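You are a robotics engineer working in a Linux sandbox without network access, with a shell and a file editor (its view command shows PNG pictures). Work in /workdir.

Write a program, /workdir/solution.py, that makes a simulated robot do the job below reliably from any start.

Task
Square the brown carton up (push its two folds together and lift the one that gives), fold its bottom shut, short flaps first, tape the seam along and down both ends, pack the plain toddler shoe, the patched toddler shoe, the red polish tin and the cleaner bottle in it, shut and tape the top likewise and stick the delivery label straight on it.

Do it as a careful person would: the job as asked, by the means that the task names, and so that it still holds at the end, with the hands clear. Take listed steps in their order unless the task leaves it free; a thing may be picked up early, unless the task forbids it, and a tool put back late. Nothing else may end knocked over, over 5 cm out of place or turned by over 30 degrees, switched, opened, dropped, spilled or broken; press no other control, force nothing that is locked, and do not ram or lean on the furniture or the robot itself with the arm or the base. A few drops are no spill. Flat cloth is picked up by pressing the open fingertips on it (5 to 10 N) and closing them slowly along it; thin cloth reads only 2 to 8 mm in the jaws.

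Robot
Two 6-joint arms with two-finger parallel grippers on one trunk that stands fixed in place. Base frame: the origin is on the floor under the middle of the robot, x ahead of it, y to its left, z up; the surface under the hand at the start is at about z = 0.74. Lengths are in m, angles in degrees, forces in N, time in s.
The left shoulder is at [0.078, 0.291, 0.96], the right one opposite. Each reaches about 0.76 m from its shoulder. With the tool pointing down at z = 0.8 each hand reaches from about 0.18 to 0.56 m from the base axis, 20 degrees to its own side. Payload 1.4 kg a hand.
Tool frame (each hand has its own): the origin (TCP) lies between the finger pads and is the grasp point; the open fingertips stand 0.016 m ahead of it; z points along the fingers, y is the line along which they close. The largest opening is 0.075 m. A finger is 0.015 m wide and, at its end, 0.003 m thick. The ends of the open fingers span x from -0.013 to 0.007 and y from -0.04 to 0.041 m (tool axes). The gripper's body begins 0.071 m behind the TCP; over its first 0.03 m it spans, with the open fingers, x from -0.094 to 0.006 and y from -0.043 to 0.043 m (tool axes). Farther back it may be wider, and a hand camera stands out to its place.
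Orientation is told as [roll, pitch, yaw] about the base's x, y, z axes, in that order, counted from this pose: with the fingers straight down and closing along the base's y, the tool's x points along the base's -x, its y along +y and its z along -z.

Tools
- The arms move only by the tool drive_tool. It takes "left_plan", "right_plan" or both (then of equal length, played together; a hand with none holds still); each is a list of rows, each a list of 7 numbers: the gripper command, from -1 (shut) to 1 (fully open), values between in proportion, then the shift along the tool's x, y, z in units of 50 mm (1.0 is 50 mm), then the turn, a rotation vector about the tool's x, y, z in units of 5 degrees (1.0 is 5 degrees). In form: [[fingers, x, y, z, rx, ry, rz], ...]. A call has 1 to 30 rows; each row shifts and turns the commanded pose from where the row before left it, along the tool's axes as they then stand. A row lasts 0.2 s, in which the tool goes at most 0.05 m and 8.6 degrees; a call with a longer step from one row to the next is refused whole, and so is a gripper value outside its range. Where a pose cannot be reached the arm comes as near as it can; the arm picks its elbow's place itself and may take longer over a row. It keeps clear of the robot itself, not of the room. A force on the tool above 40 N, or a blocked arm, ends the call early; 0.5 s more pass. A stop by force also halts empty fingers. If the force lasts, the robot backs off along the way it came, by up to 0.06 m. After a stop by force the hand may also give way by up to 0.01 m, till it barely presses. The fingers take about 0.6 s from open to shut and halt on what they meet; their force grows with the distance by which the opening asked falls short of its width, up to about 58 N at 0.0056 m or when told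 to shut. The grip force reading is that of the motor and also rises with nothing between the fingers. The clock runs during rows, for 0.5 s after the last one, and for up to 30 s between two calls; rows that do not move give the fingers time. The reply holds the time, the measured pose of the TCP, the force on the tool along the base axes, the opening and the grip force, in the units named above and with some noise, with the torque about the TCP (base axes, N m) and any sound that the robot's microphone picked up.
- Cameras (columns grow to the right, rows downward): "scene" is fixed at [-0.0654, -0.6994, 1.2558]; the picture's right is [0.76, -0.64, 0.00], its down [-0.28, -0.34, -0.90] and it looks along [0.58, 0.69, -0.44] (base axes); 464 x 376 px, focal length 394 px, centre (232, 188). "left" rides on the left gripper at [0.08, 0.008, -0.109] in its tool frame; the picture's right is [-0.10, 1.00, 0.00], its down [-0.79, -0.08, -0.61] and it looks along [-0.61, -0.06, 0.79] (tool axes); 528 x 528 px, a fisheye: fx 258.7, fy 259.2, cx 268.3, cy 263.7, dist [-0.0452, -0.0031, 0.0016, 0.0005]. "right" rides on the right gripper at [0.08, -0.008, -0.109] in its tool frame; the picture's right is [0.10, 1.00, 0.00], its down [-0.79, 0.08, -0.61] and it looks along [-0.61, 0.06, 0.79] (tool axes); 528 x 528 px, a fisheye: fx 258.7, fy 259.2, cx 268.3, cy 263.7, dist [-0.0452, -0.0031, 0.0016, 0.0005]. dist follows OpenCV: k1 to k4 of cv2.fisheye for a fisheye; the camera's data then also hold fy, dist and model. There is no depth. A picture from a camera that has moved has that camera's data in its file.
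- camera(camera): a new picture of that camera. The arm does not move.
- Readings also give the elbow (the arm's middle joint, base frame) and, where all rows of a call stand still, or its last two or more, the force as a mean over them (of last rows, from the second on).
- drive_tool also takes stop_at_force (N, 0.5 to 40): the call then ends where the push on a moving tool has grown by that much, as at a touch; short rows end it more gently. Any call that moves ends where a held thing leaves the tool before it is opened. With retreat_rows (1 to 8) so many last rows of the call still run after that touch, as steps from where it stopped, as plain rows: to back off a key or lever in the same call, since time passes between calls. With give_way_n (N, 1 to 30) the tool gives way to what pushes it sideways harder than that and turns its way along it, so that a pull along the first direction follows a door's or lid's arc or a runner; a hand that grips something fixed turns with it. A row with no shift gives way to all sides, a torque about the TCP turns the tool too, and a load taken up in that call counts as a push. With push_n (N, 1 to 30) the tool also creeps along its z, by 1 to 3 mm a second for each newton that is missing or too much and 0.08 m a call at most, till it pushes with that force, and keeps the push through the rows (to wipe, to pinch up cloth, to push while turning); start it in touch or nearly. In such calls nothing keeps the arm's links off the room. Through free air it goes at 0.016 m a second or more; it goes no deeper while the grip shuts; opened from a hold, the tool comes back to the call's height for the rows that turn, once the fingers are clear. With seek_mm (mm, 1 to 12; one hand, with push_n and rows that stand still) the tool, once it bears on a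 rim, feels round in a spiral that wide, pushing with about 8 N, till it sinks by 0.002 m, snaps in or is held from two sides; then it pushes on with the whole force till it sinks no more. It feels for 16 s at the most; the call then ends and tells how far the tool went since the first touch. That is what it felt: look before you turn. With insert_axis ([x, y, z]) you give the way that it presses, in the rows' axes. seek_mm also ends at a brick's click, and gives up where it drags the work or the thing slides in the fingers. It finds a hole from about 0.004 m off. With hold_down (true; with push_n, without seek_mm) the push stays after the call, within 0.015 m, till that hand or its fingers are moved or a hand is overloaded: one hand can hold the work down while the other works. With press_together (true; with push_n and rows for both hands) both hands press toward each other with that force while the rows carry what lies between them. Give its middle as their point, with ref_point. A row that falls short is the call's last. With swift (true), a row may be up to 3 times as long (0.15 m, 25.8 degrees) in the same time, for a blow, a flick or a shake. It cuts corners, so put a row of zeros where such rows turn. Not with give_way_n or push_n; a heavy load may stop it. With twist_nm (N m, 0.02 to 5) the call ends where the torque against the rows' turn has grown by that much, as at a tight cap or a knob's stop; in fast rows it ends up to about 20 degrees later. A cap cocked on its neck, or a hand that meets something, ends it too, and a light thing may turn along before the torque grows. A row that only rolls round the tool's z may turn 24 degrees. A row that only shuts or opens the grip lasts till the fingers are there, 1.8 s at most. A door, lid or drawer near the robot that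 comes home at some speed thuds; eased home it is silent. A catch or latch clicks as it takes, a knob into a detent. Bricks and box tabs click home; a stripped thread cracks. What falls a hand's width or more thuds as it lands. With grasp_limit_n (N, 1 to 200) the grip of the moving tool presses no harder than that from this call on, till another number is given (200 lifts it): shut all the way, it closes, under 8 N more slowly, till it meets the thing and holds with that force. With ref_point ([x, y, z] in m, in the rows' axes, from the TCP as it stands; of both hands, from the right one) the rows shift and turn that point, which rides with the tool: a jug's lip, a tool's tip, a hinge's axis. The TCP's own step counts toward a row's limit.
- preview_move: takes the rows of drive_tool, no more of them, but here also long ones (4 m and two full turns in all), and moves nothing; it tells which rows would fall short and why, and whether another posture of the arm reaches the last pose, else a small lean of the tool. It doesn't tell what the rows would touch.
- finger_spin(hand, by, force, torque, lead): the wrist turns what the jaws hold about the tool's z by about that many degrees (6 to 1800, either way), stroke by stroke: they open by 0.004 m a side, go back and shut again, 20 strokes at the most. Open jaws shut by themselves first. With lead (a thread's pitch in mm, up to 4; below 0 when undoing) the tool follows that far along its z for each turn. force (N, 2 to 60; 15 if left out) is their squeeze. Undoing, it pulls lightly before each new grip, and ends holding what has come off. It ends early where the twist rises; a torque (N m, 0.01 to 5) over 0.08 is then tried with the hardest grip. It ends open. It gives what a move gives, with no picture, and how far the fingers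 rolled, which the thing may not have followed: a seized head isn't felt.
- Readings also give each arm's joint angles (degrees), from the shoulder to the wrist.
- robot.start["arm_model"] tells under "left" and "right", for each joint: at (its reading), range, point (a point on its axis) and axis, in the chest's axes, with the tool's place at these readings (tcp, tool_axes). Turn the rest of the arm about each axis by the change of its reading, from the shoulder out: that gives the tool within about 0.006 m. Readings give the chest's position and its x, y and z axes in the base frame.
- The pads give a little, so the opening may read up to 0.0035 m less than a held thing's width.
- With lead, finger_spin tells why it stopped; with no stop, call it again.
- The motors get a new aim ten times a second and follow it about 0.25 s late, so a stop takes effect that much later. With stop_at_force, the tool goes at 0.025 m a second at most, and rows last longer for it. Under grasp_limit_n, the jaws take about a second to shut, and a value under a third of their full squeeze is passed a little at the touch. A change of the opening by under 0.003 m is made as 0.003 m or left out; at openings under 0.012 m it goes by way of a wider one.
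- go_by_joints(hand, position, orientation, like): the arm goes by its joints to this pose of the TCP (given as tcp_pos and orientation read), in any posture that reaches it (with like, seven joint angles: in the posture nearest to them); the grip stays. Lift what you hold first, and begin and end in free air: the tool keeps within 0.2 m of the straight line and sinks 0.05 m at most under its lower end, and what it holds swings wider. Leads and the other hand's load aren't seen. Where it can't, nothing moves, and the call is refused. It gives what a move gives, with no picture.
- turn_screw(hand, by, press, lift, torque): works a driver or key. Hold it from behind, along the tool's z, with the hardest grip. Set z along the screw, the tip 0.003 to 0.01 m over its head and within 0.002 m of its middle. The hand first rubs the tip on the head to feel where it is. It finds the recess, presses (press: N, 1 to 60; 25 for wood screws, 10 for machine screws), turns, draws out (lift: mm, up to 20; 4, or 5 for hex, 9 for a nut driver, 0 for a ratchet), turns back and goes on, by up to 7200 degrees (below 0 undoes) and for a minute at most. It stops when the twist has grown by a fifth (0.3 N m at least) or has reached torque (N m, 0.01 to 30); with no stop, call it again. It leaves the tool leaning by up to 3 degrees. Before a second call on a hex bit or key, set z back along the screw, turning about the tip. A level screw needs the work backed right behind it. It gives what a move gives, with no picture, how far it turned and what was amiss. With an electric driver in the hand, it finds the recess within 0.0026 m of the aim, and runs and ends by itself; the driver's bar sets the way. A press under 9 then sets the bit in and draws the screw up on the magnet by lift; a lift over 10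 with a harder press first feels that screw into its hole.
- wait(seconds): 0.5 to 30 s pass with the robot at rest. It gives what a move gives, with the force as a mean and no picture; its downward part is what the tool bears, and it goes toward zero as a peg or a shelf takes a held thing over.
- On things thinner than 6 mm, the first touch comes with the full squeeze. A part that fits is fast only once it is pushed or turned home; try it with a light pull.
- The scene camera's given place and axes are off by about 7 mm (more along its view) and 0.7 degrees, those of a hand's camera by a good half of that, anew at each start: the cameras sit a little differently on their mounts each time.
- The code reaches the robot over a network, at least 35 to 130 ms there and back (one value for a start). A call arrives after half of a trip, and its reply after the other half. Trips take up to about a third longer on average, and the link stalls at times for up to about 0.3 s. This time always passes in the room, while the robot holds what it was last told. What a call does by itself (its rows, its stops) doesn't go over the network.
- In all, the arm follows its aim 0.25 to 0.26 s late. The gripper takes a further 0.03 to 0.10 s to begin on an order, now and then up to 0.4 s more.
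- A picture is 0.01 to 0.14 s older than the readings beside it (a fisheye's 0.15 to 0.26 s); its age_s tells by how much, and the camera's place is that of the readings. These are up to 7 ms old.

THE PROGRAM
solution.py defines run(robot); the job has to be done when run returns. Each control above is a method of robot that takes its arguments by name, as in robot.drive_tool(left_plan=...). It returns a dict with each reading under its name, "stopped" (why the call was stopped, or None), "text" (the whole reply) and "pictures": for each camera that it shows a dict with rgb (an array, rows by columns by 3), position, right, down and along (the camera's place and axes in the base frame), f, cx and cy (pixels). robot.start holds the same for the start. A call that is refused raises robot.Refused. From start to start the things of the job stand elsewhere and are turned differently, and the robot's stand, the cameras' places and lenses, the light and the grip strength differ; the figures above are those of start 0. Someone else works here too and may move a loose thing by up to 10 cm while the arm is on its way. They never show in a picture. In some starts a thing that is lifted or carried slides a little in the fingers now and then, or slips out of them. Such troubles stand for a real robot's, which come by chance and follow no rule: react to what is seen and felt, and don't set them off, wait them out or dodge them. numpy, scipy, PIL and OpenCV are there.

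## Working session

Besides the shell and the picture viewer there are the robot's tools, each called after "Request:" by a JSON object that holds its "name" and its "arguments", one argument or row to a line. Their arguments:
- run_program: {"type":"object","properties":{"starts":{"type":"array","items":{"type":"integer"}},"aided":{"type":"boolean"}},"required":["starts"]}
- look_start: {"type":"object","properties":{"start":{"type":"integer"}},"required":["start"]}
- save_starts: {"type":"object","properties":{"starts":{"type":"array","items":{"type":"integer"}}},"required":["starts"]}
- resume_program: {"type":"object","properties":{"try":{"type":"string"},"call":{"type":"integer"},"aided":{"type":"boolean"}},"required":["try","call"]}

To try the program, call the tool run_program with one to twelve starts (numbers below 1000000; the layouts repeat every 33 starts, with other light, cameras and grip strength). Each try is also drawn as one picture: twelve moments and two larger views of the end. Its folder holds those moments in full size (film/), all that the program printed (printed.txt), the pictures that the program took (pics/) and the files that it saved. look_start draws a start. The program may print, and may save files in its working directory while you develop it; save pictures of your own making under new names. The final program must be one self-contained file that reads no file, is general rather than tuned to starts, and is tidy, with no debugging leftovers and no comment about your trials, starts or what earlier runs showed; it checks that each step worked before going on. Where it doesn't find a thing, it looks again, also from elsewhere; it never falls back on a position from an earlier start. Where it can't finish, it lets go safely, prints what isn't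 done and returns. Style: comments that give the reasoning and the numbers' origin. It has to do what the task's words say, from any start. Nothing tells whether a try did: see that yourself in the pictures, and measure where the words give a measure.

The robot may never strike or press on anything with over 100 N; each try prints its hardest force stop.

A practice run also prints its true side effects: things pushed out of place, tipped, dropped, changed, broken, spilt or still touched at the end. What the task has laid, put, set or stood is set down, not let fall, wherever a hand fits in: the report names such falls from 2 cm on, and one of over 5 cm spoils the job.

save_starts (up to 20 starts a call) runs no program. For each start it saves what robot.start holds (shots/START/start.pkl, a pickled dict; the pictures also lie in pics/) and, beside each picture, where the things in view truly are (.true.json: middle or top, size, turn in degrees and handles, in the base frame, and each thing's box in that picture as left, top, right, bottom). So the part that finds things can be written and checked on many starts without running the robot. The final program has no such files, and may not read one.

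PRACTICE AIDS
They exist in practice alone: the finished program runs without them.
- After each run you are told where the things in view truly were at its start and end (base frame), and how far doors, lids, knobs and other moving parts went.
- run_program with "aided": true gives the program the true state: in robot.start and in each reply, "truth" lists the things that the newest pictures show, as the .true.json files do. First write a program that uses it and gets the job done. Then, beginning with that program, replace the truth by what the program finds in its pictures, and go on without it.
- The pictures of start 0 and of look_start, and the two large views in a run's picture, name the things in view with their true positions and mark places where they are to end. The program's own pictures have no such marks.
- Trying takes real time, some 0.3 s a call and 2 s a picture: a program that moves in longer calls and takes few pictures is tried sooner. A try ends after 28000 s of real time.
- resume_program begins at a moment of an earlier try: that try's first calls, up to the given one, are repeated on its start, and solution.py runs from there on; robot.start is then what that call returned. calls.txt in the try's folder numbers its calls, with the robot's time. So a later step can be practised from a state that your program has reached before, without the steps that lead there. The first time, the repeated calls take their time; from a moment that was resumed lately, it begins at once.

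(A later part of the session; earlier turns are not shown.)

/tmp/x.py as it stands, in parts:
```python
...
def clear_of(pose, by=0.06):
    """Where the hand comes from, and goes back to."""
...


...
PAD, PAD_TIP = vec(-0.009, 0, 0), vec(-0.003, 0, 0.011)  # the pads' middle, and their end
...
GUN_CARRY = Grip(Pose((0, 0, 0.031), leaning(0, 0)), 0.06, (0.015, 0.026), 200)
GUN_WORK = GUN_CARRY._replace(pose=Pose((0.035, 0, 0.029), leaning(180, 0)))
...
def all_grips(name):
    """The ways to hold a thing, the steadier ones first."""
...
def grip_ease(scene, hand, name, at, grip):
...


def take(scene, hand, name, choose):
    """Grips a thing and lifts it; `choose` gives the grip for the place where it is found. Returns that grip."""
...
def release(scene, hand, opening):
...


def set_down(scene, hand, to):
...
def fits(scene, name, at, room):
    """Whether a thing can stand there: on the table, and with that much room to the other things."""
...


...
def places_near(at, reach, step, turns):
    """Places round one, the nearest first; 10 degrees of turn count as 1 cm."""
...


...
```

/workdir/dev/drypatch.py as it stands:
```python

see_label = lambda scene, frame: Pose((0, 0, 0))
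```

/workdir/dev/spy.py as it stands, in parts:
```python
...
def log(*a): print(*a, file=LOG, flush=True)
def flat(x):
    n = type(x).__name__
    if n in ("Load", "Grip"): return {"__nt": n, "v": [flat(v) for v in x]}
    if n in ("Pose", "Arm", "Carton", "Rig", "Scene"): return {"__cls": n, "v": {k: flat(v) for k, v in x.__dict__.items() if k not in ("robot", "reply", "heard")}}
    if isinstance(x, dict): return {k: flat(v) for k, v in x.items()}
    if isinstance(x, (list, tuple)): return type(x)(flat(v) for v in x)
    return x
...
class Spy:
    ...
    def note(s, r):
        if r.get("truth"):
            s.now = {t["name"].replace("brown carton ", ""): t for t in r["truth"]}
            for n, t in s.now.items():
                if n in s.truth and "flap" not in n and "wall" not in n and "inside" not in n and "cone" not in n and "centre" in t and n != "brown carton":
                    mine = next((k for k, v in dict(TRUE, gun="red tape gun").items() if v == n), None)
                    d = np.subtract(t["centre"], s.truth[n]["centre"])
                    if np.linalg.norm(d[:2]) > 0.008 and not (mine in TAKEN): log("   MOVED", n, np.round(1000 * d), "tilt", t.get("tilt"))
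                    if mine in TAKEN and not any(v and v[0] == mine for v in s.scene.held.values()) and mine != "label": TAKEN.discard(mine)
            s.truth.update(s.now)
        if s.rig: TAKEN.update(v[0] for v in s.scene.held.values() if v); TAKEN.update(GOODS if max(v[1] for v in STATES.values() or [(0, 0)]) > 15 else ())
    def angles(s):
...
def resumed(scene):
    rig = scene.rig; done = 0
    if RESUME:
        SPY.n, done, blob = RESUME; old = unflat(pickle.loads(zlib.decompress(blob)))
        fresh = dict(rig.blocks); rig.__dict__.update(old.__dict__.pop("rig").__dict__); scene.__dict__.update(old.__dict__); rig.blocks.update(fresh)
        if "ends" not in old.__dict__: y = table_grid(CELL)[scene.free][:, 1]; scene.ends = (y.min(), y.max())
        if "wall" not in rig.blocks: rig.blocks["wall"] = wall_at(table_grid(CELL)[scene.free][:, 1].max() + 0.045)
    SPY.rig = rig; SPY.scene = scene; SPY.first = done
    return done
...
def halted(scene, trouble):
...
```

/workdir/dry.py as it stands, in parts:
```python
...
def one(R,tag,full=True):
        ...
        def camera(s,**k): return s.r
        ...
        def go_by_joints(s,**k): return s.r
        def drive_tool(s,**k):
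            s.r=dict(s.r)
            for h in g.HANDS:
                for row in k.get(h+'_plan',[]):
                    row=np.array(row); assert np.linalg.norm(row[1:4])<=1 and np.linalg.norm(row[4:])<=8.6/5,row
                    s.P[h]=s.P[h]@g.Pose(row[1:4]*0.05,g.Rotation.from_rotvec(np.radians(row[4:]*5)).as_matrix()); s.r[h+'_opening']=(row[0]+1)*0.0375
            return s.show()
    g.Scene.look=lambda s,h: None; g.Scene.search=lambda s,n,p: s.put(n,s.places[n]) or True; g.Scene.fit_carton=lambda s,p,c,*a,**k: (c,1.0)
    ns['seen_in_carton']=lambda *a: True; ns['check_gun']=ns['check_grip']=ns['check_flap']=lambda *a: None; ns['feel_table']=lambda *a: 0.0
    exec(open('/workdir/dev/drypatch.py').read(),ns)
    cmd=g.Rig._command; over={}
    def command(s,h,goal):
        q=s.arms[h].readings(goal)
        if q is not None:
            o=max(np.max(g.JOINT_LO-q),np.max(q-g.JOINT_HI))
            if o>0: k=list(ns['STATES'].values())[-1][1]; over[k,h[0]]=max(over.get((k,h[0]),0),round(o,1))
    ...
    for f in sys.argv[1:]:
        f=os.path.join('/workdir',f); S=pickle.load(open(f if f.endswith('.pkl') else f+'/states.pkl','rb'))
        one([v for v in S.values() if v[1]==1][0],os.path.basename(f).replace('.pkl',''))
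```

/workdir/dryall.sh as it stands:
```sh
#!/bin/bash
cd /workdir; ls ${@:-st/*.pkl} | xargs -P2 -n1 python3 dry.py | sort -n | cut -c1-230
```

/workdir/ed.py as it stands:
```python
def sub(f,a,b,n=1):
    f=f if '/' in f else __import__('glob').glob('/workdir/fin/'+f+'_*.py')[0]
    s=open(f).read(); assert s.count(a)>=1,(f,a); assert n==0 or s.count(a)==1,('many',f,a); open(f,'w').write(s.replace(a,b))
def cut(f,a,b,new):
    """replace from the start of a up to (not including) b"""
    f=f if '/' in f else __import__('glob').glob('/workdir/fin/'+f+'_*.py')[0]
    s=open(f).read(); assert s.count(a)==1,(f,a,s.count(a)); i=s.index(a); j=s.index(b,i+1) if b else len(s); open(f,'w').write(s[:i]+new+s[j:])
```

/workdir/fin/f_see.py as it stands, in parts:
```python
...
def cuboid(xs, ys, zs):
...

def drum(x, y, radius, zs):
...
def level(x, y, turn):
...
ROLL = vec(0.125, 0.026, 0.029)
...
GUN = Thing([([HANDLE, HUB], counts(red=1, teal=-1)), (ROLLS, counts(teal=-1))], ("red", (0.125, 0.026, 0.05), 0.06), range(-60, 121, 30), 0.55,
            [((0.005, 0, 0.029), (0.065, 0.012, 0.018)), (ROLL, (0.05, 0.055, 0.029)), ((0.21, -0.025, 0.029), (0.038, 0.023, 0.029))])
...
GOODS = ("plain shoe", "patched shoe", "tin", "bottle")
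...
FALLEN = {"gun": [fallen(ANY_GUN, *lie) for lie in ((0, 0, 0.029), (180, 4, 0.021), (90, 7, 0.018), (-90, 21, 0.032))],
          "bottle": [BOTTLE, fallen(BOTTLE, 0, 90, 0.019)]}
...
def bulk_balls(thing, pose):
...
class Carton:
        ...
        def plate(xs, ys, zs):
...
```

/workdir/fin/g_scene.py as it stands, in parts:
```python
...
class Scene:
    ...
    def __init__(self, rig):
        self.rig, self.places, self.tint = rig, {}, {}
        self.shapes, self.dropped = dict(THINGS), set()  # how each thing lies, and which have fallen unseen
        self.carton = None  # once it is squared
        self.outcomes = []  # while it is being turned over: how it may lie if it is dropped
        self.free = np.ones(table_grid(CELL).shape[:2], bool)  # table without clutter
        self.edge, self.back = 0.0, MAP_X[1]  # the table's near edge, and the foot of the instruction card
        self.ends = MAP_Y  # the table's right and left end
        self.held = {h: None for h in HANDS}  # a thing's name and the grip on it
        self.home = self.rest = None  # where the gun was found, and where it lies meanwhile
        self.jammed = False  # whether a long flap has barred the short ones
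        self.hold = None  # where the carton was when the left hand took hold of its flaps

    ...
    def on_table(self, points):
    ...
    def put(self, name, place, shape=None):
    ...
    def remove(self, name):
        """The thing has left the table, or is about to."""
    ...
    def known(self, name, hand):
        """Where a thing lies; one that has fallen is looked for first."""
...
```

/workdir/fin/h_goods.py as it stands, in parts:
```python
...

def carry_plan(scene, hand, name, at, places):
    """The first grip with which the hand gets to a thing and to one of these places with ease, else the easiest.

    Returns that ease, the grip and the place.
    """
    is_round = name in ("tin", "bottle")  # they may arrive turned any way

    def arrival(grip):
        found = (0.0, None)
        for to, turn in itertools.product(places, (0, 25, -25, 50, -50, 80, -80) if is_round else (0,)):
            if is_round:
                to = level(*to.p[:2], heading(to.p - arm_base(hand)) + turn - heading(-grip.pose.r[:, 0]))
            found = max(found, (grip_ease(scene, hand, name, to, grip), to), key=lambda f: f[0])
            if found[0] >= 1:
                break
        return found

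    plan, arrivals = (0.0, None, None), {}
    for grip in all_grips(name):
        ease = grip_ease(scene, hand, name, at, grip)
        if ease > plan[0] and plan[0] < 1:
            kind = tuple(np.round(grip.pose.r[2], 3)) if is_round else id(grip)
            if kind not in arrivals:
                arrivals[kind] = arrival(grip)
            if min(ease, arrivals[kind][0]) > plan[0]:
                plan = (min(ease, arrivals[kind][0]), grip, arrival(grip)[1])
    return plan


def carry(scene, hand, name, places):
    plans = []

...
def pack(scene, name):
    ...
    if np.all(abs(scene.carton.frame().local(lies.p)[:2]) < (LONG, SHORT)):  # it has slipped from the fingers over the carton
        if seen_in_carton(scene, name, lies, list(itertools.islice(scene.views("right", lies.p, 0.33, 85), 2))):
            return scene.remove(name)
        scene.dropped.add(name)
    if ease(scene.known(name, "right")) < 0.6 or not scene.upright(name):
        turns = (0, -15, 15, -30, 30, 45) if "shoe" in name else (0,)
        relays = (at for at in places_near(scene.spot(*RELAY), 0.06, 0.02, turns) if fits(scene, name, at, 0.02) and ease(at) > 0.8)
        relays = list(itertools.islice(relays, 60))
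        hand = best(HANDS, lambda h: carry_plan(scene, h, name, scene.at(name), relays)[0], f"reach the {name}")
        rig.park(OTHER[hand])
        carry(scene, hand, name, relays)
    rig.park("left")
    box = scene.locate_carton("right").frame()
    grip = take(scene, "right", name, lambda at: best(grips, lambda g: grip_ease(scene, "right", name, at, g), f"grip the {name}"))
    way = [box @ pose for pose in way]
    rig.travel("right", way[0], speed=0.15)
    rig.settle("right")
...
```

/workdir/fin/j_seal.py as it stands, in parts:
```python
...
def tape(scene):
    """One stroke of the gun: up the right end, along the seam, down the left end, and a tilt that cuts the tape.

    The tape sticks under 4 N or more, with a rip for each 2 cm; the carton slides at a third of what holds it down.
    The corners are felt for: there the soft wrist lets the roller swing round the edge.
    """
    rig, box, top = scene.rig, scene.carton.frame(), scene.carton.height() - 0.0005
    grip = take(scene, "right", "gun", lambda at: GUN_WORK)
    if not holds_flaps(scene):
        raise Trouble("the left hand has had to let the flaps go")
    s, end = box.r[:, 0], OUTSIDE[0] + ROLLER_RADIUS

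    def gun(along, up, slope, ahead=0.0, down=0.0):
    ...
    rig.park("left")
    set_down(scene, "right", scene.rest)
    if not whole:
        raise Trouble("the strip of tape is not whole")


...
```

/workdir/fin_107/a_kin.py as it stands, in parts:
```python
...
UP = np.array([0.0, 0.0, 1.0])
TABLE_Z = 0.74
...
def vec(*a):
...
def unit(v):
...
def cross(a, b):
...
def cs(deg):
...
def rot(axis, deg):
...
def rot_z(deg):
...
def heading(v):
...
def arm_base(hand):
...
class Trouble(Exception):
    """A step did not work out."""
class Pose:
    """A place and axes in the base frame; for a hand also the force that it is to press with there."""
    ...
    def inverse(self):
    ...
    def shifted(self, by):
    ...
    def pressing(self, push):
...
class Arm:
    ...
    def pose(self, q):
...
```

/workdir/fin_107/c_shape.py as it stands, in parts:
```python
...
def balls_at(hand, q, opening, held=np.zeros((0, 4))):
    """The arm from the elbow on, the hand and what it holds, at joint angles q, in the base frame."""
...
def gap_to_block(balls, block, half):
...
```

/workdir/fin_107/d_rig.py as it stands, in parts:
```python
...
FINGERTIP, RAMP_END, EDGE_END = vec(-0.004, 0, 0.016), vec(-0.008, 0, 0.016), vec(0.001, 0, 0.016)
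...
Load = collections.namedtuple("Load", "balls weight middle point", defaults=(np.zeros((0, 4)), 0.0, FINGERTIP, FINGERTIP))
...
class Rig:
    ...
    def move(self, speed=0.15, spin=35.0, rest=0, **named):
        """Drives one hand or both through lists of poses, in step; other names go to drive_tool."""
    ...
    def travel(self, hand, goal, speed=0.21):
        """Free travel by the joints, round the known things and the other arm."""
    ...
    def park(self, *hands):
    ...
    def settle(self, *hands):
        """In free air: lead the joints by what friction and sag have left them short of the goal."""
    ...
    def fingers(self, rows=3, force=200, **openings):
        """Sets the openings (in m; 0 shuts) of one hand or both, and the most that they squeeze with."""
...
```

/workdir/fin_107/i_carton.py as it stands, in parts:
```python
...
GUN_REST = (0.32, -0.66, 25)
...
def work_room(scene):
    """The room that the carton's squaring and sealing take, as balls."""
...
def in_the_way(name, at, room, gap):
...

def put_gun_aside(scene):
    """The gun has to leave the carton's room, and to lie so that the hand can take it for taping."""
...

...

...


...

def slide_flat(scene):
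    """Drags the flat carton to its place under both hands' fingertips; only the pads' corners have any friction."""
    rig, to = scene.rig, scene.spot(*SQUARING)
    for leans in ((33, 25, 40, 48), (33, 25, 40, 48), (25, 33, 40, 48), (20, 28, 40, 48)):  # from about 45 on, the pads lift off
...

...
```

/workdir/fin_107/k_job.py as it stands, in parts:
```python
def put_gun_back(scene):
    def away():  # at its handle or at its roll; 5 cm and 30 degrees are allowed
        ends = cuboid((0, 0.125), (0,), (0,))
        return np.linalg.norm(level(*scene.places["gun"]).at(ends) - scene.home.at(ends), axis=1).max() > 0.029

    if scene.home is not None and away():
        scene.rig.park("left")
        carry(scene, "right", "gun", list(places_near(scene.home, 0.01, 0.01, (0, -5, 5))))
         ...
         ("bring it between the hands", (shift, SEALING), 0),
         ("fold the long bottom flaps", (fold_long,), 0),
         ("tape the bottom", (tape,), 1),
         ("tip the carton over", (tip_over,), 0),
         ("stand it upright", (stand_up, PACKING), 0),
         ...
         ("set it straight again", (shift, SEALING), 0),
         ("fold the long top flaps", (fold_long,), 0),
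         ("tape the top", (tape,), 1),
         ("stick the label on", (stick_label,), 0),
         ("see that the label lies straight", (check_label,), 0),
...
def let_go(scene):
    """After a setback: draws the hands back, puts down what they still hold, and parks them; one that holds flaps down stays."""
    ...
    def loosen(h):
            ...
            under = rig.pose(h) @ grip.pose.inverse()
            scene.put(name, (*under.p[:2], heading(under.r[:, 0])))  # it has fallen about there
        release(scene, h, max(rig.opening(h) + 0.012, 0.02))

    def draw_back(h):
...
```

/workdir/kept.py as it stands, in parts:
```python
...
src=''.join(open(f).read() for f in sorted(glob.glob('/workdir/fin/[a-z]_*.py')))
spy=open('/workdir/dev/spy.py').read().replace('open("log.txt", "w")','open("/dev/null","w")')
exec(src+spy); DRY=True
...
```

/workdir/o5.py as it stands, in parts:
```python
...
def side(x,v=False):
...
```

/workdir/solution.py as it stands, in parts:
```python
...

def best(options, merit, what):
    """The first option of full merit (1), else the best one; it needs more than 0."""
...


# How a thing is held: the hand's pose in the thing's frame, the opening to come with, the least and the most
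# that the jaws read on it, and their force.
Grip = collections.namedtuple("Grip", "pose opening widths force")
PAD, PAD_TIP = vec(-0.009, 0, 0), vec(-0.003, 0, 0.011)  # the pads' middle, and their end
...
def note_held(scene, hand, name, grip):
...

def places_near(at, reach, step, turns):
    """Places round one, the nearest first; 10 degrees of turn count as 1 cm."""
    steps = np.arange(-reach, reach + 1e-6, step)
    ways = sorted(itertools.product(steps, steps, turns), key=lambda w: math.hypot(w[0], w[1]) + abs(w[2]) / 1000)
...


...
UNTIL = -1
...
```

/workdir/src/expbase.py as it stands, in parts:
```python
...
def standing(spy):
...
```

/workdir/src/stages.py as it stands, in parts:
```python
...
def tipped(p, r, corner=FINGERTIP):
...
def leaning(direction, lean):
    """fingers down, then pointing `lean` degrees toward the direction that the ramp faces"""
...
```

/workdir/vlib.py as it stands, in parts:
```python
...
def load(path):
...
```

```bash
cd /workdir && cat > /tmp/e1.py <<'EOF'
from ed import *
cut('h','def best(options, merit, what):','\n\n# How a thing is held','''def easiest(options, merit):
    """The first option of full merit (1), else the best one, after its merit; (0, None) if none has any."""
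    found = (0.0, None)
    for option in options:
        found = max(found, (merit(option), option), key=lambda f: f[0])
        if found[0] >= 1:
            break
    return found


def best(options, merit, what):
    most, found = easiest(options, merit)
    if most <= 0:
        raise Trouble(f"no way is found to {what}")
    log("   best", what, found if not isinstance(found, Pose) and len(str(found)) < 60 else "", round(most, 2))
    return found
''')
cut('h','def carry_plan(','\n\ndef places_near','''def carry_plan(scene, hand, name, at, places):
    """The ease with which a hand can take a thing from where it lies to one of these places, the grip and the place."""
    is_round, arrivals = name in ("tin", "bottle"), {}

    def arrival(grip):
        options = places
        if is_round:  # it may arrive turned any way
            options = (level(*to.p[:2], heading(to.p - arm_base(hand)) + turn - heading(-grip.pose.r[:, 0]))
                       for to in places for turn in (0, 25, -25, 50, -50, 80, -80))
        return easiest(options, lambda to: grip_ease(scene, hand, name, to, grip))

    def merit(grip):
        ease, kind = grip_ease(scene, hand, name, at, grip), tuple(np.round(grip.pose.r[2], 3)) if is_round else id(grip)
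        if ease > 0 and kind not in arrivals:
            arrivals[kind] = arrival(grip)[0]
        return min(ease, arrivals.get(kind, 0))

    ease, grip = easiest(all_grips(name), merit)
    return ease, grip, grip and arrival(grip)[1]


def carry(scene, hand, name, places):
    plans = []

    def choose(at):
        plans.append(best([carry_plan(scene, hand, name, at, places)], lambda plan: plan[0], f"carry the {name}"))
        return plans[-1][1]

    take(scene, hand, name, choose)
    set_down(scene, hand, plans[-1][2])
''')
sub('h','lambda h: carry_plan(scene, h, name, scene.at(name), relays)[0], f"reach','lambda h: carry_plan(scene, h, name, scene.at(name), relays)[0] / 0.5, f"reach')
cut('i','def put_gun_aside(scene):','\n\ndef slide_flat','''def push_gun_over(scene):
    """The gun stands on edge: a fingertip against the top of its roll topples it on to its plate."""
    rig, at = scene.rig, scene.at("gun")
    top = at.at(ROLL) + 0.035 * UP

    def way(lean, swing):
        r = leaning(heading(top - arm_base("right")) + swing, lean)
        return [tipped(top + out * at.r[:, 2] + up * UP, r) for out, up in ((0.07, 0.07), (0.07, 0), (-0.015, 0), (-0.015, 0.04))]

    poses = way(*best(itertools.product((0, 20, 35, 50, 65), (0, 30, -30)), lambda k: rig.ease("right", way(*k), 0, "gun"), "reach the gun"))
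    rig.fingers(right=0)
    rig.travel("right", poses[0])
    rig.move(speed=0.04, right=poses[1:])


def turn_gun_over(scene):
    """The gun lies plate up. In a pinch of 14 N it swings between the pads: so it is raised on its nose to 60 degrees,
    gripped hard to be tilted past the upright, and let down the other way up."""
    rig, pinch, plans = scene.rig, vec(-0.01, 0, 0.024), []

    def raised(at, angle):
        nose = min(at.at(cuboid((0.2475,), (0,), (0.004, 0.054))), key=lambda corner: corner[2])
        turn = rot(cross(UP, at.r[:, 0]), angle + math.degrees(math.asin(at.r[2, 0])))
        return Pose((*nose[:2], TABLE_Z), turn) @ Pose(-nose) @ at if angle else at

    def arc(at, ramp, low, high):
        """The hand's way as the handle goes up; it points toward the nose by `low` degrees at first, by `high` at last."""
        return [tipped(raised(at, angle).at(pinch), leaning(heading(at.r[:, 0]) + ramp, (low + (high - low) * angle / 60) * cs(ramp)[0]), PAD)
                for angle in (0, 15, 30, 45, 60)]

    def ease(way):
        return rig.ease("right", [way[-1], way[2], way[0], clear_of(way[0])], 0.06, "gun") / 0.6

    @functools.cache
    def way_down(ramp, high):
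        return easiest((arc(to, 180 - ramp, low, 60 - high) + [to] for to in places for low in (0, 25)), lambda way: ease(way[:-1]))

    def choose(at):
        def merit(how):
            up = ease(arc(at, *how))
            return min(up, way_down(how[0], how[2])[0]) if up > 0 else 0

        ramp, low, high = best(itertools.product((0, 180), (0, 20, -20, 35, -35, 48), (15, 30, 0, 45, -15)), merit, "turn the gun over")
        plans.append((raised(at, 60), arc(at, ramp, low, high), way_down(ramp, high)[1]))
        return GUN_CARRY._replace(pose=at.inverse() @ plans[-1][1][0], force=14)

    places = [at for at in places_near(level(*GUN_REST), 0.2, 0.05, range(-120, 121, 20)) if fits(scene, "gun", at, 0.015)]
    take(scene, "right", "gun", choose)
    standing, up, (*down, to) = plans[-1]
    rig.load["right"] = Load(weight=2.3)  # its nose bears the rest
    rig.move(speed=0.06, rest=2, right=up[1:])
    rig.fingers(rows=6, right=0)
    note_held(scene, "right", "gun", GUN_CARRY._replace(pose=standing.inverse() @ up[-1]))
    rig.move(speed=0.06, right=up[-1].shifted(0.02 * UP))
    rig.travel("right", down[-1].shifted(0.02 * UP), speed=0.1)
    rig.load["right"] = Load(weight=2.3)
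    rig.move(speed=0.03, rest=2, right=down[-1])
    rig.fingers(rows=6, force=14, right=0)
    rig.move(speed=0.06, rest=2, right=down[-2::-1])
    scene.put("gun", (*to.p[:2], heading(to.r[:, 0])))
    release(scene, "right", 0.06)
    rig.move(speed=0.08, right=clear_of(down[0]))


def right_gun(scene):
    """After a fall: finds the gun, and gets it back on to its plate."""
    for _ in range(4):
        up = scene.known("gun", "right").r[2, 2]
        if up > 0.9:
            return
        scene.rig.park("left")
        (push_gun_over if up > -0.9 else turn_gun_over)(scene)
        scene.dropped.add("gun")
    raise Trouble("the gun does not get back on to its plate")


def put_gun_down(scene):
    if scene.held["right"]:
        set_down(scene, "right", scene.rest)
    with contextlib.suppress(Trouble):  # if it has fallen, the arms had better know where it lies
        scene.known("gun", "right")


def put_gun_aside(scene):
    """The gun has to be out of the carton's room, and to lie so that the hand can take it for taping."""
    def suits(at, slack):
        return (grip_ease(scene, "right", "gun", at, GUN_WORK) > 0.6 + 15 * slack and not in_the_way("gun", at, scene.room, 0.012 + slack)
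                and fits(scene, "gun", at, 0.008 + slack))

    if scene.home is None:
        scene.home, scene.room = scene.at("gun"), work_room(scene)
    put_gun_down(scene)
    right_gun(scene)
    if not (suits(scene.at("gun"), 0) or scene.rest and np.linalg.norm(scene.rest.p - scene.at("gun").p) < 0.001):
        places = (at for slack in (0.014, 0.005) for at in places_near(level(*GUN_REST), 0.18, 0.02, range(-30, 31, 10)) if suits(at, slack))
        carry(scene, "right", "gun", list(itertools.islice(places, 10)))
    scene.rest = scene.at("gun")


def put_goods_aside(scene):
    scene.rig.park("right")
    for name in GOODS:
        at = scene.known(name, "left")
        if in_the_way(name, at, scene.room, 0.012):
            turns = range(-90, 91, 30) if "shoe" in name else (0,)
            places = (to for to in places_near(level(*scene.places[name]), 0.4, 0.025, turns) if math.dist(to.p[:2], arm_base("left")[:2]) < 0.56
                      and fits(scene, name, to, 0.03) and not in_the_way(name, to, scene.room, 0.025))
            carry(scene, "left", name, list(itertools.islice(places, 40)))
    scene.rig.park("left")
''')
sub('g','''        self.jammed = False''','''        self.room = None  # that the work on the carton takes, as balls
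        self.jammed = False''')
sub('j','grip = take(scene, "right", "gun", lambda at: GUN_WORK)','grip = take(scene, "right", "gun", lambda at: best([GUN_WORK], lambda g: grip_ease(scene, "right", "gun", at, g), "grip the gun"))')
sub('j','''    set_down(scene, "right", scene.rest)
    if not whole''','''    if not whole''')
sub('k','''        return np.linalg.norm(level(*scene.places["gun"]).at(ends) - scene.home.at(ends), axis=1).max() > 0.029

    if scene.home is not None and away():
''','''        return np.linalg.norm(scene.at("gun").at(ends) - scene.home.at(ends), axis=1).max() > 0.029

    if scene.home is None:
        return
    right_gun(scene)
    if away():
''')
sub('k','''         ("fold the long bottom flaps", (fold_long,), 0),
         ("tape the bottom", (tape,), 1),
''','''         ("have the tape gun ready", (put_gun_aside,), 0),
         ("fold the long bottom flaps", (fold_long,), 0),
         ("tape the bottom", (tape,), 2),
         ("put the tape gun aside again", (put_gun_aside,), 0),
''')
sub('k','''         ("fold the long top flaps", (fold_long,), 0),
         ("tape the top", (tape,), 1),
''','''         ("have the tape gun ready again", (put_gun_aside,), 0),
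         ("fold the long top flaps", (fold_long,), 0),
         ("tape the top", (tape,), 2),
         ("put the tape gun down", (put_gun_down,), 0),
''')
sub('k','''  # it has fallen about there
''','''  # it has fallen about there
            scene.dropped.add(name)
''')
EOF
PYTHONPATH=. python3 /tmp/e1.py
```

```text
(no output)
```

```bash
cd /workdir && grep -n "def easiest\|def carry_plan\|def turn_gun_over\|def right_gun\|def put_gun_down\|def known\|scene.dropped.add" fin/*.py && sed -n '/^def put_gun_back/,/^def let_go/p' fin/k_job.py && python3 go.py && echo built
```

```text
fin/g_scene.py:220:    def known(self, name, hand):
fin/h_goods.py:18:def easiest(options, merit):
fin/h_goods.py:152:def carry_plan(scene, hand, name, at, places):
fin/h_goods.py:236:        scene.dropped.add(name)
fin/i_carton.py:66:def turn_gun_over(scene):
fin/i_carton.py:115:def right_gun(scene):
fin/i_carton.py:123:        scene.dropped.add("gun")
fin/i_carton.py:127:def put_gun_down(scene):
fin/k_job.py:60:            scene.dropped.add(name)
def put_gun_back(scene):
    def away():  # at its handle or at its roll; 5 cm and 30 degrees are allowed
        ends = cuboid((0, 0.125), (0,), (0,))
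        return np.linalg.norm(scene.at("gun").at(ends) - scene.home.at(ends), axis=1).max() > 0.029

    if scene.home is None:
        return
    right_gun(scene)
    if away():
        scene.rig.park("left")
        carry(scene, "right", "gun", list(places_near(scene.home, 0.01, 0.01, (0, -5, 5))))
        scene.locate("gun", "right")
        if away():
            raise Trouble("the gun does not lie where it was found")


# Each step: what it does, the function and its further arguments, and how many steps to go back if it fails.
STEPS = (("look round", (Scene.survey,), 0),
         ("put the tape gun aside", (put_gun_aside,), 0),
         ("put the goods aside", (put_goods_aside,), 0),
         ("slide the flat carton into reach", (slide_flat,), 0),
         ("square the carton up", (square_up,), 1),
         ("stand it bottom up", (stand_up, FIRST_STAND), 0),
         ("fold the short bottom flaps", (fold_short,), 0),
         ("bring it between the hands", (shift, SEALING), 0),
         ("have the tape gun ready", (put_gun_aside,), 0),
         ("fold the long bottom flaps", (fold_long,), 0),
         ("tape the bottom", (tape,), 2),
         ("put the tape gun aside again", (put_gun_aside,), 0),
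         ("tip the carton over", (tip_over,), 0),
         ("stand it upright", (stand_up, PACKING), 0),
         *((f"pack the {name}", (pack, name), 0) for name in GOODS),
         ("bring the carton between the hands", (shift, SEALING), 0),
         ("fold the short top flaps", (fold_short,), 0),
         ("set it straight again", (shift, SEALING), 0),
         ("have the tape gun ready again", (put_gun_aside,), 0),
         ("fold the long top flaps", (fold_long,), 0),
         ("tape the top", (tape,), 2),
         ("put the tape gun down", (put_gun_down,), 0),
         ("stick the label on", (stick_label,), 0),
         ("see that the label lies straight", (check_label,), 0),
         ("put the tape gun back", (put_gun_back,), 0),
         ("take the hands away", (lambda scene: scene.rig.park(*HANDS),), 0))


def let_go(scene):
built
```

```bash
cd /workdir && cat > /tmp/e1.py <<'EOF'
from ed import *
sub('i','''    if not (suits(scene.at("gun"), 0) or scene.rest and np.linalg.norm(scene.rest.p - scene.at("gun").p) < 0.001):''','''    if not suits(scene.at("gun"), 0):''')
S='/workdir/dev/spy.py'
sub(S,'if n in ("Load", "Grip"):','if n in ("Load", "Grip", "Thing"):')
sub(S,'or [(0, 0)]) > 15 else','or [(0, 0)]) > 17 else')
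sub(S,'''        if "ends" not in old.__dict__''','''        if "shapes" not in old.__dict__:
            done = done + (done > 7) + (done > 9) + (done > 18) + (done > 20)
            if scene.home is not None:
                keep_ = dict(rig.blocks); scene.remove("carton"); scene.room = work_room(scene); rig.blocks = keep_
        if "ends" not in old.__dict__''')
sub('/workdir/dry.py','s.put(n,s.places[n]) or True','s.put(n,s.places[n],s.shapes[n]) or s.dropped.discard(n) or True')
EOF
PYTHONPATH=. python3 /tmp/e1.py; python3 go.py && time ./dryall.sh st/{0,12,3,30}.pkl; ls st
```

```text
0 dry to step 28 15s over 23r:9.3 near {} 
3 dry to step 28 15s over 4r:2.4 23r:6.2 near {} 
12 dry to step 28 16s over 23r:11.3 near {} 
0.pkl
1.pkl
10.pkl
11.pkl
12.pkl
13.pkl
14.pkl
15.pkl
16.pkl
17.pkl
18.pkl
19.pkl
2.pkl
21.pkl
3.pkl
31.pkl
4.pkl
5.pkl
6.pkl
7.pkl
8.pkl
9.pklls: cannot access 'st/30.pkl': No such file or directory

real	0m29.851s
user	0m45.141s
sys	0m0.188s
```

```bash
cd /workdir && cat > t_rec.py <<'EOF'
# t_rec.py what n runs...: dry recoveries from random falls
import sys,pickle,glob,numpy as np,collections,time
import dry
what,N=sys.argv[1],int(sys.argv[2]); only=int(__import__('os').environ.get('LIE',-1))
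base=dry.src
HOOK='''
_resumed=resumed
def resumed(scene):
    done=_resumed(scene); g=np.random.default_rng(SEED); name=WHAT; scene.hold=None
    scene.rig.park("left"); scene.remove(name)
    shape=FALLEN[name][LIE]
    for _ in range(3000):
        c=(g.uniform(.3,.62),g.uniform(-.66,-.3)) if name=="gun" else (g.uniform(.28,.55),g.uniform(-.2,.3)); turn=g.uniform(-180,180)
        at=level(*c,turn)@Pose((-.1*(name=="gun"),0,0)); place=(*at.p[:2],turn)
        if fits(scene,name,at@shape.lie,0.005): break
    scene.put(name,place,shape); scene.dropped.add(name); INFO.append("%.2f %.2f %4.0f"%place)
    global UNTIL
    done=8 if name=="gun" else 17; UNTIL=done+1
    return done
_push=push_gun_over
def push_gun_over(scene):
    _push(scene); at=scene.at("gun"); scene.put("gun",(*(at.p-at.r[:,2]*(.04 if at.r[2,1]>0 else .1))[:2],heading(at.r[:,0])))
'''
tot=collections.Counter()
for run in sys.argv[3:]:
    S=pickle.load(open('/workdir/runs/'+run+'/states.pkl','rb')); R=[v for v in S.values() if v[1]==(8 if what=='gun' else 15)][0]
    for seed in range(N):
        lie=only if only>=0 else seed%4 if what=='gun' else 1
        dry.INFO=[]; __builtins__.INFO=dry.INFO
        dry.src=base+'\nSEED=%d;WHAT=%r;LIE=%d\n'%(seed+1000*len(run)+int(run.split('start')[1])*50,what,lie)+HOOK
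        import io,contextlib; b=io.StringIO()
        with contextlib.redirect_stdout(b): dry.one(R,'rec%s'%sys.argv[3])
        out=b.getvalue().strip(); ok='TROUBLE' not in out and ('step 9 ' in out or 'step 18 ' in out); tot[lie,ok]+=1
        print(run,lie,dry.INFO,'ok' if ok else 'FAIL',out[out.index('s over')-3:][:200],flush=True)
print(sorted(tot.items()))
EOF
(timeout 560 python3 t_rec.py gun 12 107_start3 107_start21 > /tmp/r1.txt 2>&1 &  timeout 560 python3 t_rec.py gun 12 107_start30 107_start9 > /tmp/r2.txt 2>&1; wait); cat /tmp/r1.txt /tmp/r2.txt | sed 's/107_start//; s/over  near {}//' | cut -c1-190
```

```text
3 0 ['0.49 -0.38 -173'] ok 9 1s 
3 1 ['0.50 -0.37 -120'] ok 9 2s over 8r:4.8 near {} 8:turn the gun over (0, 0, 0) 0.37
3 2 ['0.50 -0.32 -153'] ok 9 1s 
3 3 ['0.60 -0.49 -122'] ok 9 3s 
3 0 ['0.72 -0.42 -176'] FAIL 8 1s  8:TROUBLE no way is found to carry the gun | best < choose < take < carry < put_gun_aside
3 1 ['0.33 -0.34  -60'] ok 9 1s 
3 2 ['0.34 -0.27 -113'] ok 9 1s 
3 3 ['0.58 -0.43 -125'] ok 9 1s 
3 0 ['0.46 -0.38  131'] ok 9 1s 
3 1 ['0.26 -0.43  -56'] ok 9 1s 
3 2 ['0.33 -0.46   -1'] ok 9 1s 
3 3 ['0.59 -0.34  180'] FAIL 8 2s  8:TROUBLE no way is found to carry the gun | best < choose < take < carry < put_gun_aside
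21 0 ['0.30 -0.55    4'] ok 9 1s 
21 1 ['0.60 -0.63  142'] FAIL 8 0s  8:TROUBLE no way is found to turn the gun over | best < choose < take < turn_gun_over < right_gun < put_gun_aside
21 2 ['0.34 -0.61   33'] ok 9 1s 
21 3 ['0.50 -0.45   24'] ok 9 1s 
21 0 ['0.30 -0.71   38'] ok 9 0s 
21 1 ['0.42 -0.62   31'] FAIL 8 0s  8:TROUBLE the right hand cannot reach [ 0.535 -0.548  0.992] | _command < command < move < turn_gun_over < right_gun < put_gun_aside
21 2 ['0.34 -0.49  -19'] ok 9 1s 
21 3 ['0.30 -0.43   -4'] ok 9 1s 
21 0 ['0.53 -0.47   88'] ok 9 1s 
21 1 ['0.52 -0.32  -31'] FAIL 8 0s  8:TROUBLE no way is found to turn the gun over | best < choose < take < turn_gun_over < right_gun < put_gun_aside
21 2 ['0.47 -0.54  107'] ok 9 1s 
21 3 ['0.35 -0.48   52'] ok 9 1s 
[((0, False), 1), ((0, True), 5), ((1, False), 3), ((1, True), 3), ((2, True), 6), ((3, False), 1), ((3, True), 5)]
30 0 ['0.38 -0.41  -20'] ok 9 1s 
30 1 ['0.38 -0.66   68'] ok 9 1s over 8r:2.8 near {}
30 2 ['0.61 -0.55  166'] FAIL 8 0s  8:TROUBLE no way is found to carry the gun | best < choose < take < carry < put_gun_aside
30 3 ['0.61 -0.54   96'] FAIL 8 0s  8:TROUBLE no way is found to carry the gun | best < choose < take < carry < put_gun_aside
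30 0 ['0.33 -0.70   29'] ok 9 0s 
30 1 ['0.36 -0.59   50'] ok 9 1s 
30 2 ['0.53 -0.62   33'] ok 9 1s 
30 3 ['0.40 -0.38   12'] ok 9 1s 
30 0 ['0.48 -0.66   32'] ok 9 1s 
30 1 ['0.61 -0.32 -108'] FAIL 8 0s  8:TROUBLE no way is found to turn the gun over | best < choose < take < turn_gun_over < right_gun < put_gun_aside
30 2 ['0.34 -0.53   -2'] ok 9 1s 
30 3 ['0.65 -0.40 -126'] ok 9 1s 
9 0 ['0.35 -0.53   28'] ok 9 1s 
9 1 ['0.59 -0.47  162'] ok 9 1s 
9 2 ['0.40 -0.40   35'] ok 9 1s 
9 3 ['0.42 -0.57   15'] FAIL 8 8s  8:TROUBLE the right hand finds no free way to [ 0.217 -0.676  0.813] | travel < set_down < carry < put_gun_aside
9 0 ['0.63 -0.39  174'] ok 9 1s 
9 1 ['0.28 -0.61   71'] ok 9 1s 
9 2 ['0.46 -0.31 -111'] ok 9 1s 
9 3 ['0.48 -0.54   93'] FAIL 8 1s  8:TROUBLE no way is found to carry the gun | best < choose < take < carry < put_gun_aside
9 0 ['0.26 -0.34   -8'] ok 9 1s 
9 1 ['0.44 -0.31  -32'] ok 9 1s  8:turn the gun over (0, -20, 30) 0.29
9 2 ['0.49 -0.54  105'] ok 9 1s 
9 3 ['0.49 -0.27 -132'] FAIL 8 1s  8:TROUBLE no way is found to carry the gun | best < choose < take < carry < put_gun_aside
[((0, True), 6), ((1, False), 1), ((1, True), 5), ((2, False), 1), ((2, True), 5), ((3, False), 4), ((3, True), 2)]
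```

```bash
cd /workdir && cat > /tmp/e1.py <<'EOF'
from ed import *
cut('i','def push_gun_over(scene):','\n\ndef put_gun_down','''def stroke(scene, steps, corner, leans):
    """Takes a corner of the shut right fingertips through places on the gun, each with a push."""
    rig, outward = scene.rig, heading(steps[0][0] - arm_base("right"))
    ways = ([tipped(place, leaning(outward + swing, lean), corner).pressing(push) for place, push in steps]
            for lean in leans for swing in (0, 30, -30))
    way = best(ways, lambda poses: rig.ease("right", poses, 0, "gun"), "reach the gun")
    rig.fingers(right=0)
    rig.travel("right", way[0])
    rig.settle("right")
    rig.move(speed=0.04, right=way[1:])


def push_gun_over(scene, at):
    """The gun stands on edge: a push near the top of its roll topples it on to its plate."""
    steps = [(at.at(ROLL) + out * at.r[:, 2] + up * UP, 0 * UP) for out, up in ((0.07, 0.1), (0.07, 0.035), (-0.015, 0.035), (-0.015, 0.08))]
    stroke(scene, steps, FINGERTIP, (0, 20, 35, 50, 65))


def drag_gun(scene, at):
    """Draws the gun, under a fingertip on its roll, to the nearest place where the hand can take it."""
    def merit(by):
        room = [scene.rig.room(bulk_balls(GUN, at.shifted(share * by)), "table", "gun") for share in (0, 0.33, 0.67, 1)]
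        return (min(room) >= min(room[0], 0.01) and room[-1] > 0.02 and scene.on_table(drum(*(at.at(ROLL) + by)[:2], 0.05, (0,))).all()
                and gun_ease(scene, at.shifted(by)))

    by = best((to.p - TABLE_Z * UP for to in places_near(level(0, 0, 0), 0.24, 0.03, (0,)) if to.p[:2].any()), merit, "draw the gun near")
    top, push = at.at((0.125, 0.015, 0.029)) + 0.029 * UP, 6 * unit(by) - 12 * UP
    stroke(scene, [(top + 0.04 * UP, 0 * UP), (top, 0 * UP), (top, -12 * UP), (top + 0.2 * by, push), (top + by, push),
                   (top + by, 0 * UP), (top + by + 0.04 * UP, 0 * UP)], EDGE_END, (33, 25, 40, 46))


def raised(at, angle):
    """The gun with its handle lifted, so that it stands on its nose at an angle."""
    nose = min(at.at(cuboid((0.2475,), (0,), (0.004, 0.054))), key=lambda corner: corner[2])
    turn = rot(cross(UP, at.r[:, 0]), angle + math.degrees(math.asin(at.r[2, 0])))
    return Pose((*nose[:2], TABLE_Z), turn) @ Pose(-nose) @ at if angle else at


def raising(scene, at, ramps=(0, 180), highs=(15, 30, 0, 45, -15)):
    """The ease with which the hand can raise the gun to 60 degrees, and how: its poses, the way that its ramp faces,
    and by how much it points toward the nose at the top."""
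    def arc(ramp, high, low):
        return [tipped(raised(at, angle).at((-0.01, 0, 0.024)),
                       leaning(heading(at.r[:, 0]) + ramp, (low + (high - low) * angle / 60) * cs(ramp)[0]), PAD) for angle in (0, 15, 30, 45, 60)]

    def merit(way):
        return scene.rig.ease("right", [way[-1].shifted(0.02 * UP), way[2], way[0], clear_of(way[0])], 0.06, "gun") / 0.6

    return easiest(((arc(*how), *how[:2]) for how in itertools.product(ramps, highs, (0, 20, -20, 35, 48))), lambda option: merit(option[0]))


def turn_gun_over(scene, at):
    """The gun lies plate up. In a pinch of 14 N it swings between the pads: so it is raised on its nose,
    gripped hard to be tilted past the upright, and let down the other way up."""
    rig, plans = scene.rig, []
    places = [to for to in places_near(level(*GUN_REST), 0.2, 0.05, range(-120, 121, 20)) if fits(scene, "gun", to, 0.015)]

    def choose(at):
        up, ramp, high = best([raising(scene, at)], lambda plan: plan[0], "raise the gun")[1]
        to = best(places, lambda to: raising(scene, to, (180 - ramp,), (60 - high,))[0], "lay the gun down")
        plans.append((at, up, to, raising(scene, to, (180 - ramp,), (60 - high,))[1][0]))
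        return GUN_CARRY._replace(pose=at.inverse() @ up[0], force=14)

    take(scene, "right", "gun", choose)
    at, up, to, down = plans[-1]
    rig.load["right"] = Load(weight=2.3)  # its nose bears the rest
    rig.move(speed=0.06, rest=2, right=up[1:])
    rig.fingers(rows=6, right=0)
    note_held(scene, "right", "gun", GUN_CARRY._replace(pose=raised(at, 60).inverse() @ up[-1]))
    rig.move(speed=0.06, right=up[-1].shifted(0.02 * UP))
    rig.travel("right", down[-1].shifted(0.02 * UP), speed=0.1)
    rig.load["right"] = Load(weight=2.3)
    rig.move(speed=0.03, rest=2, right=down[-1])
    rig.fingers(rows=6, force=14, right=0)
    rig.move(speed=0.06, rest=2, right=down[-2::-1])
    scene.put("gun", (*to.p[:2], heading(to.r[:, 0])))
    release(scene, "right", 0.06)
    rig.move(speed=0.08, right=clear_of(down[0]))


def gun_ease(scene, at):
    """How well the hand can take the gun as it lies, on its plate or the other way up."""
    if at.r[2, 2] < 0:
        return raising(scene, at)[0]
    return easiest(all_grips("gun"), lambda grip: grip_ease(scene, "right", "gun", at, grip))[0]


def right_gun(scene):
    """After a fall: finds the gun, and gets it back on to its plate and into reach."""
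    for _ in range(6):
        at = scene.known("gun", "right")
        mend = push_gun_over if abs(at.r[2, 2]) < 0.9 else drag_gun if gun_ease(scene, at) < 0.4 else turn_gun_over if at.r[2, 2] < 0 else None
        if mend is None:
            return
        scene.rig.park("left")
        try:
            mend(scene, at)
        finally:
            scene.dropped.add("gun")
    raise Trouble("the gun does not get back on to its plate")
''')
sub('/workdir/t_rec.py','''def push_gun_over(scene):
    _push(scene); at=scene.at("gun");''','''_stroke=stroke
def stroke(scene,steps,*a):
    _stroke(scene,steps,*a); INFO.append("stroke%d"%len(steps))
    if len(steps)>5: scene.put("gun",scene.places["gun"]+(*(steps[4][0]-steps[1][0])[:2],0),scene.shapes["gun"])
def push_gun_over(scene,at):
    _push(scene,at);''')
EOF
PYTHONPATH=. python3 /tmp/e1.py; python3 go.py; (timeout 560 python3 t_rec.py gun 12 107_start3 107_start21 > /tmp/r1.txt 2>&1 &  timeout 560 python3 t_rec.py gun 12 107_start30 107_start9 > /tmp/r2.txt 2>&1; wait); cat /tmp/r1.txt /tmp/r2.txt | sed 's/107_start//; s/over  near {}//' | grep -v "ok 9 [0-9]s *$" | cut -c1-220
```

```text
3 3 ['0.59 -0.34  180', 'stroke4'] FAIL 8 2s  8:TROUBLE no way is found to reach the gun | best < stroke < stroke < drag_gun < right_gun < put_gun_aside
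[((0, True), 6), ((1, True), 6), ((2, True), 6), ((3, False), 1), ((3, True), 5)]
9 3 ['0.42 -0.57   15', 'stroke4'] FAIL 8 8s  8:TROUBLE the right hand finds no free way to [ 0.217 -0.676  0.813] | travel < set_down < carry < put_gun_aside
[((0, True), 6), ((1, True), 6), ((2, True), 6), ((3, False), 1), ((3, True), 5)]
```

```bash
cd /workdir && cat > /tmp/dbg.py <<'EOF'
import re
s=open('/workdir/t_rec.py').read()
s=s.replace("for seed in range(N):","for seed in [3]:").replace("_push=push_gun_over","""_fw=find_way
def find_way(a,b,free):
    w=_fw(a,b,free)
    if w is None:
        sc=SPY.scene; rig=sc.rig; INFO.append((a.round(),b.round(),sc.held['right'][1].pose.p.round(3),sc.held['right'][1].pose.r[:,2].round(2),sc.places['gun'].round(2)))
        for q in (a,(a+b)/2,b):
            balls=balls_at('right',q,0,rig.load['right'].balls); INFO.append({k:round(gap_to_block(balls,*v),3) for k,v in rig.blocks.items() if gap_to_block(balls,*v)<.05})
    return w
_push=push_gun_over""")
exec(s)
EOF
PYTHONPATH=. python3 /tmp/dbg.py gun 1 107_start9 | cut -c1-900
```

```text
Traceback (most recent call last):
  File "/tmp/dbg.py", line 12, in <module>
    exec(s)
    ~~~~^^^
  File "<string>", line 44, in <module>
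  File "/workdir/dry.py", line 8, in one
    ns={}; exec(compile(src,'/workdir/solution.py','exec'),ns); g=type('G',(),{})(); g.__dict__=ns
           ~~~~^^^^^^^^^^^^^^^^^^^^^^^^^^^^^^^^^^^^^^^^^^^^^^^
  File "/workdir/solution.py", line 8, in <module>
    import cv2
ModuleNotFoundError: No module named 'cv2'
```

```bash
cd /workdir && echo $PYTHONPATH; sed -i 's/for seed in \[3\]/for seed in [3]/' /tmp/dbg.py; PYTHONPATH=.:$PYTHONPATH python3 /tmp/dbg.py gun 1 107_start9 | cut -c1-900
```

```text
107_start9 3 ['0.42 -0.57   15', 'stroke4', (array([-61.,  61.,  62.,  47.,  56., 107.]), array([-84.,  59.,  68.,  71.,  60.,  56.]), array([-0.028, -0.   ,  0.033]), array([ 0.57, -0.  , -0.82]), array([ 0.46, -0.7 , 14.85])), {'table': 0.045, 'clutter 1': -0.017, 'clutter 2': -0.028}, {'table': 0.022, 'clutter 1': -0.028}, {'table': 0.04}, (array([-61.,  61.,  62.,  47.,  56., 107.]), array([-84.,  59.,  68.,  71.,  60.,  56.]), array([-0.028, -0.   ,  0.033]), array([ 0.57, -0.  , -0.82]), array([ 0.46, -0.7 , 14.85])), {'table': 0.045, 'clutter 1': -0.017, 'clutter 2': -0.028}, {'table': 0.022, 'clutter 1': -0.028}, {'table': 0.04}] FAIL 8 8s over  near {} 8:TROUBLE the right hand finds no free way to [ 0.217 -0.676  0.813] | travel < set_down < carry < put_gun_aside
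[((3, False), 1)]
```

```bash
cd /workdir && cat > /tmp/e1.py <<'EOF'
from ed import *
cut('i','def push_gun_over(scene, at):','\n\ndef drag_gun','''def push_gun_over(scene, at):
    """The gun stands on edge: a push near the top of its roll topples it, on to its plate if there is room on that side."""
    def room(way):
        return 1 + min(scene.rig.room(bulk_balls(GUN, at.shifted(by * way)), "table", "gun") for by in (0.04, 0.08))

    way = best((-at.r[:, 2], at.r[:, 2]), room, "topple the gun")
    steps = [(at.at(ROLL) + by * way + up * UP, 0 * UP) for by, up in ((-0.07, 0.1), (-0.07, 0.035), (0.015, 0.035), (0.015, 0.08))]
    stroke(scene, steps, FINGERTIP, (0, 20, 35, 50, 65))
''')
EOF
python3 /tmp/e1.py; cat > dev/drop_gun.py <<'EOF'

def gun_truth(tag):
    SPY.camera(camera="scene"); SPY.camera(camera="right"); t = SPY.now.get("red tape gun")
    log("TRUTH", tag, t and (t["handles"][0], t["yaw"], t.get("tilt")))
def attempt(scene, tag, f, *a):
    for _ in range(2):
        try: f(scene, *a); break
        except Trouble as e: halted(scene, e); let_go(scene)
    gun_truth(tag)
def drop(scene, pose):
    rig = scene.rig; take(scene, "right", "gun", lambda at: GUN_WORK); rig.travel("right", pose @ GUN_WORK.pose, speed=0.15)
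    with contextlib.suppress(Trouble): rig.fingers(rows=6, right=0.06)
    let_go(scene)
def dev_end(scene):
    exec(PLAN, globals(), dict(scene=scene))
EOF
cat dev/drop_gun.py > /tmp/end.py; cat >> /tmp/end.py <<'EOF'
PLAN = '''
attempt(scene, "flipped", lambda s: (turn_gun_over(s, s.at("gun")), s.dropped.add("gun")))
attempt(scene, "recovered", put_gun_aside)
attempt(scene, "edge", drop, Pose((0.40, -0.58, TABLE_Z + 0.08), rot_z(40) @ rot(vec(1, 0, 0), 80)))
attempt(scene, "recovered", put_gun_aside)
'''
EOF
python3 go.py 107_start9 8 until=8 end=/tmp/end.py dry=0
```

```text
runs/107_start9 call 247
```

Request:
{"name": "resume_program", "arguments": {
  "try": "107_start9",
  "call": 247,
  "aided": true
}}

```text
start 9: the program ran to its end; ended at 505 s after 63 calls; force stops 0; side effects: parcel back bottom is still touched; parcel front bottom is still touched; parcel gun is still touched; picture: runs/108_start9/film.png
truly, at the start (base frame, m): brown carton middle [0.437, -0.041, 0.742], turned -88.0 degrees; plain toddler shoe middle [0.451, 0.336, 0.761], turned -3.0 degrees; brown carton inside top [0.388, -0.042, 0.828], turned -88.0 degrees; patched toddler shoe middle [0.395, 0.17, 0.761], turned -102.0 degrees; red polish tin middle [0.725, 0.22, 0.752], turned 131.0 degrees; cleaner bottle middle [0.557, 0.181, 0.784], turned 89.0 degrees; delivery label middle [0.543, 0.321, 0.815], turned -83.0 degrees; brown carton left bottom flap middle [0.341, -0.008, 0.749], turned to 0.0 degrees (shut 90.0, open 0.0); brown carton front bottom flap middle [0.339, -0.044, 0.742], turned to 0.0 degrees (shut 90.0, open 0.0); brown carton left wall middle [0.436, -0.006, 0.749], turned to 2.0 degrees (shut 90.0, open 0.0); brown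 carton back bottom flap middle [0.343, -0.213, 0.752], turned to 0.0 degrees (shut 90.0, open 0.0); brown carton right bottom flap middle [0.348, -0.248, 0.745], turned to -0.0 degrees (shut 90.0, open 0.0); brown carton back wall middle [0.442, -0.211, 0.752], turned to 178.0 degrees (shut 90.0, open 0.0); brown carton left top flap middle [0.531, -0.003, 0.749], turned to 0.0 degrees (shut 90.0, open 0.0); brown carton right wall middle [0.443, -0.246, 0.745], turned to 2.0 degrees (shut 90.0, open 0.0); brown carton front top flap middle [0.536, -0.038, 0.742], turned to 0.0 degrees (shut 90.0, open 0.0)
truly, at the end (base frame, m): brown carton middle [0.38, -0.181, 0.881], turned -48.0 degrees; plain toddler shoe middle [0.451, 0.336, 0.761], turned -3.0 degrees; brown carton inside top [0.445, -0.124, 0.931], turned -48.0 degrees; patched toddler shoe middle [0.395, 0.17, 0.761], turned -102.0 degrees; red polish tin middle [0.725, 0.22, 0.752], turned 131.0 degrees; delivery label middle [0.543, 0.321, 0.815], turned -83.0 degrees; brown carton left bottom flap middle [0.392, -0.061, 0.93], turned to 93.8 degrees (shut 90.0, open 0.0); brown carton back bottom flap middle [0.473, -0.09, 0.937], turned to 90.3 degrees (shut 90.0, open 0.0); brown carton front bottom flap middle [0.412, -0.153, 0.937], turned to 90.3 degrees (shut 90.0, open 0.0); red tape gun middle [0.61, -0.293, 1.045], turned 107.0 degrees; brown carton left wall middle [0.362, -0.03, 0.881], turned to 92.1 degrees (shut 90.0, open 0.0); brown carton back wall middle [0.506, -0.061, 0.881], turned to 87.9 degrees (shut 90.0, open 0.0); brown carton right bottom flap middle [0.494, -0.181, 0.933], turned to 90.0 degrees (shut 90.0, open 0.0); brown carton right wall middle [0.524, -0.212,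 0.881], turned to 92.1 degrees (shut 90.0, open 0.0); brown carton left top flap middle [0.362, -0.03, 0.786], turned to 0.0 degrees (shut 90.0, open 0.0); brown carton front top flap middle [0.38, -0.181, 0.783], turned to 0.6 degrees (shut 90.0, open 0.0)
truly, parts that move: brown carton left bottom flap turns from 90 (shut) to 0 (open) degrees: 0 at the start, 0 to 154.1 on the way, 93.8 at the end; brown carton front bottom flap turns from 90 (shut) to 0 (open) degrees: 0 at the start, -2 to 90.3 on the way, 90.3 at the end; brown carton left wall turns from 90 (shut) to 0 (open) degrees: 2 at the start, 2 to 135 on the way, 92.1 at the end; brown carton back bottom flap turns from 90 (shut) to 0 (open) degrees: 0 at the start, -10.2 to 90.3 on the way, 90.3 at the end; brown carton right bottom flap turns from 90 (shut) to 0 (open) degrees: -0 at the start, -0 to 145.7 on the way, 90 at the end; brown carton back wall turns from 90 (shut) to 0 (open) degrees: 178 at the start, 45 to 178 on the way, 87.9 at the end; brown carton left top flap turns from 90 (shut) to 0 (open) degrees: 0 at the start, 0 to 0.3 on the way, 0 at the end; brown carton right wall turns from 90 (shut) to 0 (open) degrees: 2 at the start, 2 to 135 on the way, 92.1 at the end
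Trying to tape the bottom: the tape does not stick
```

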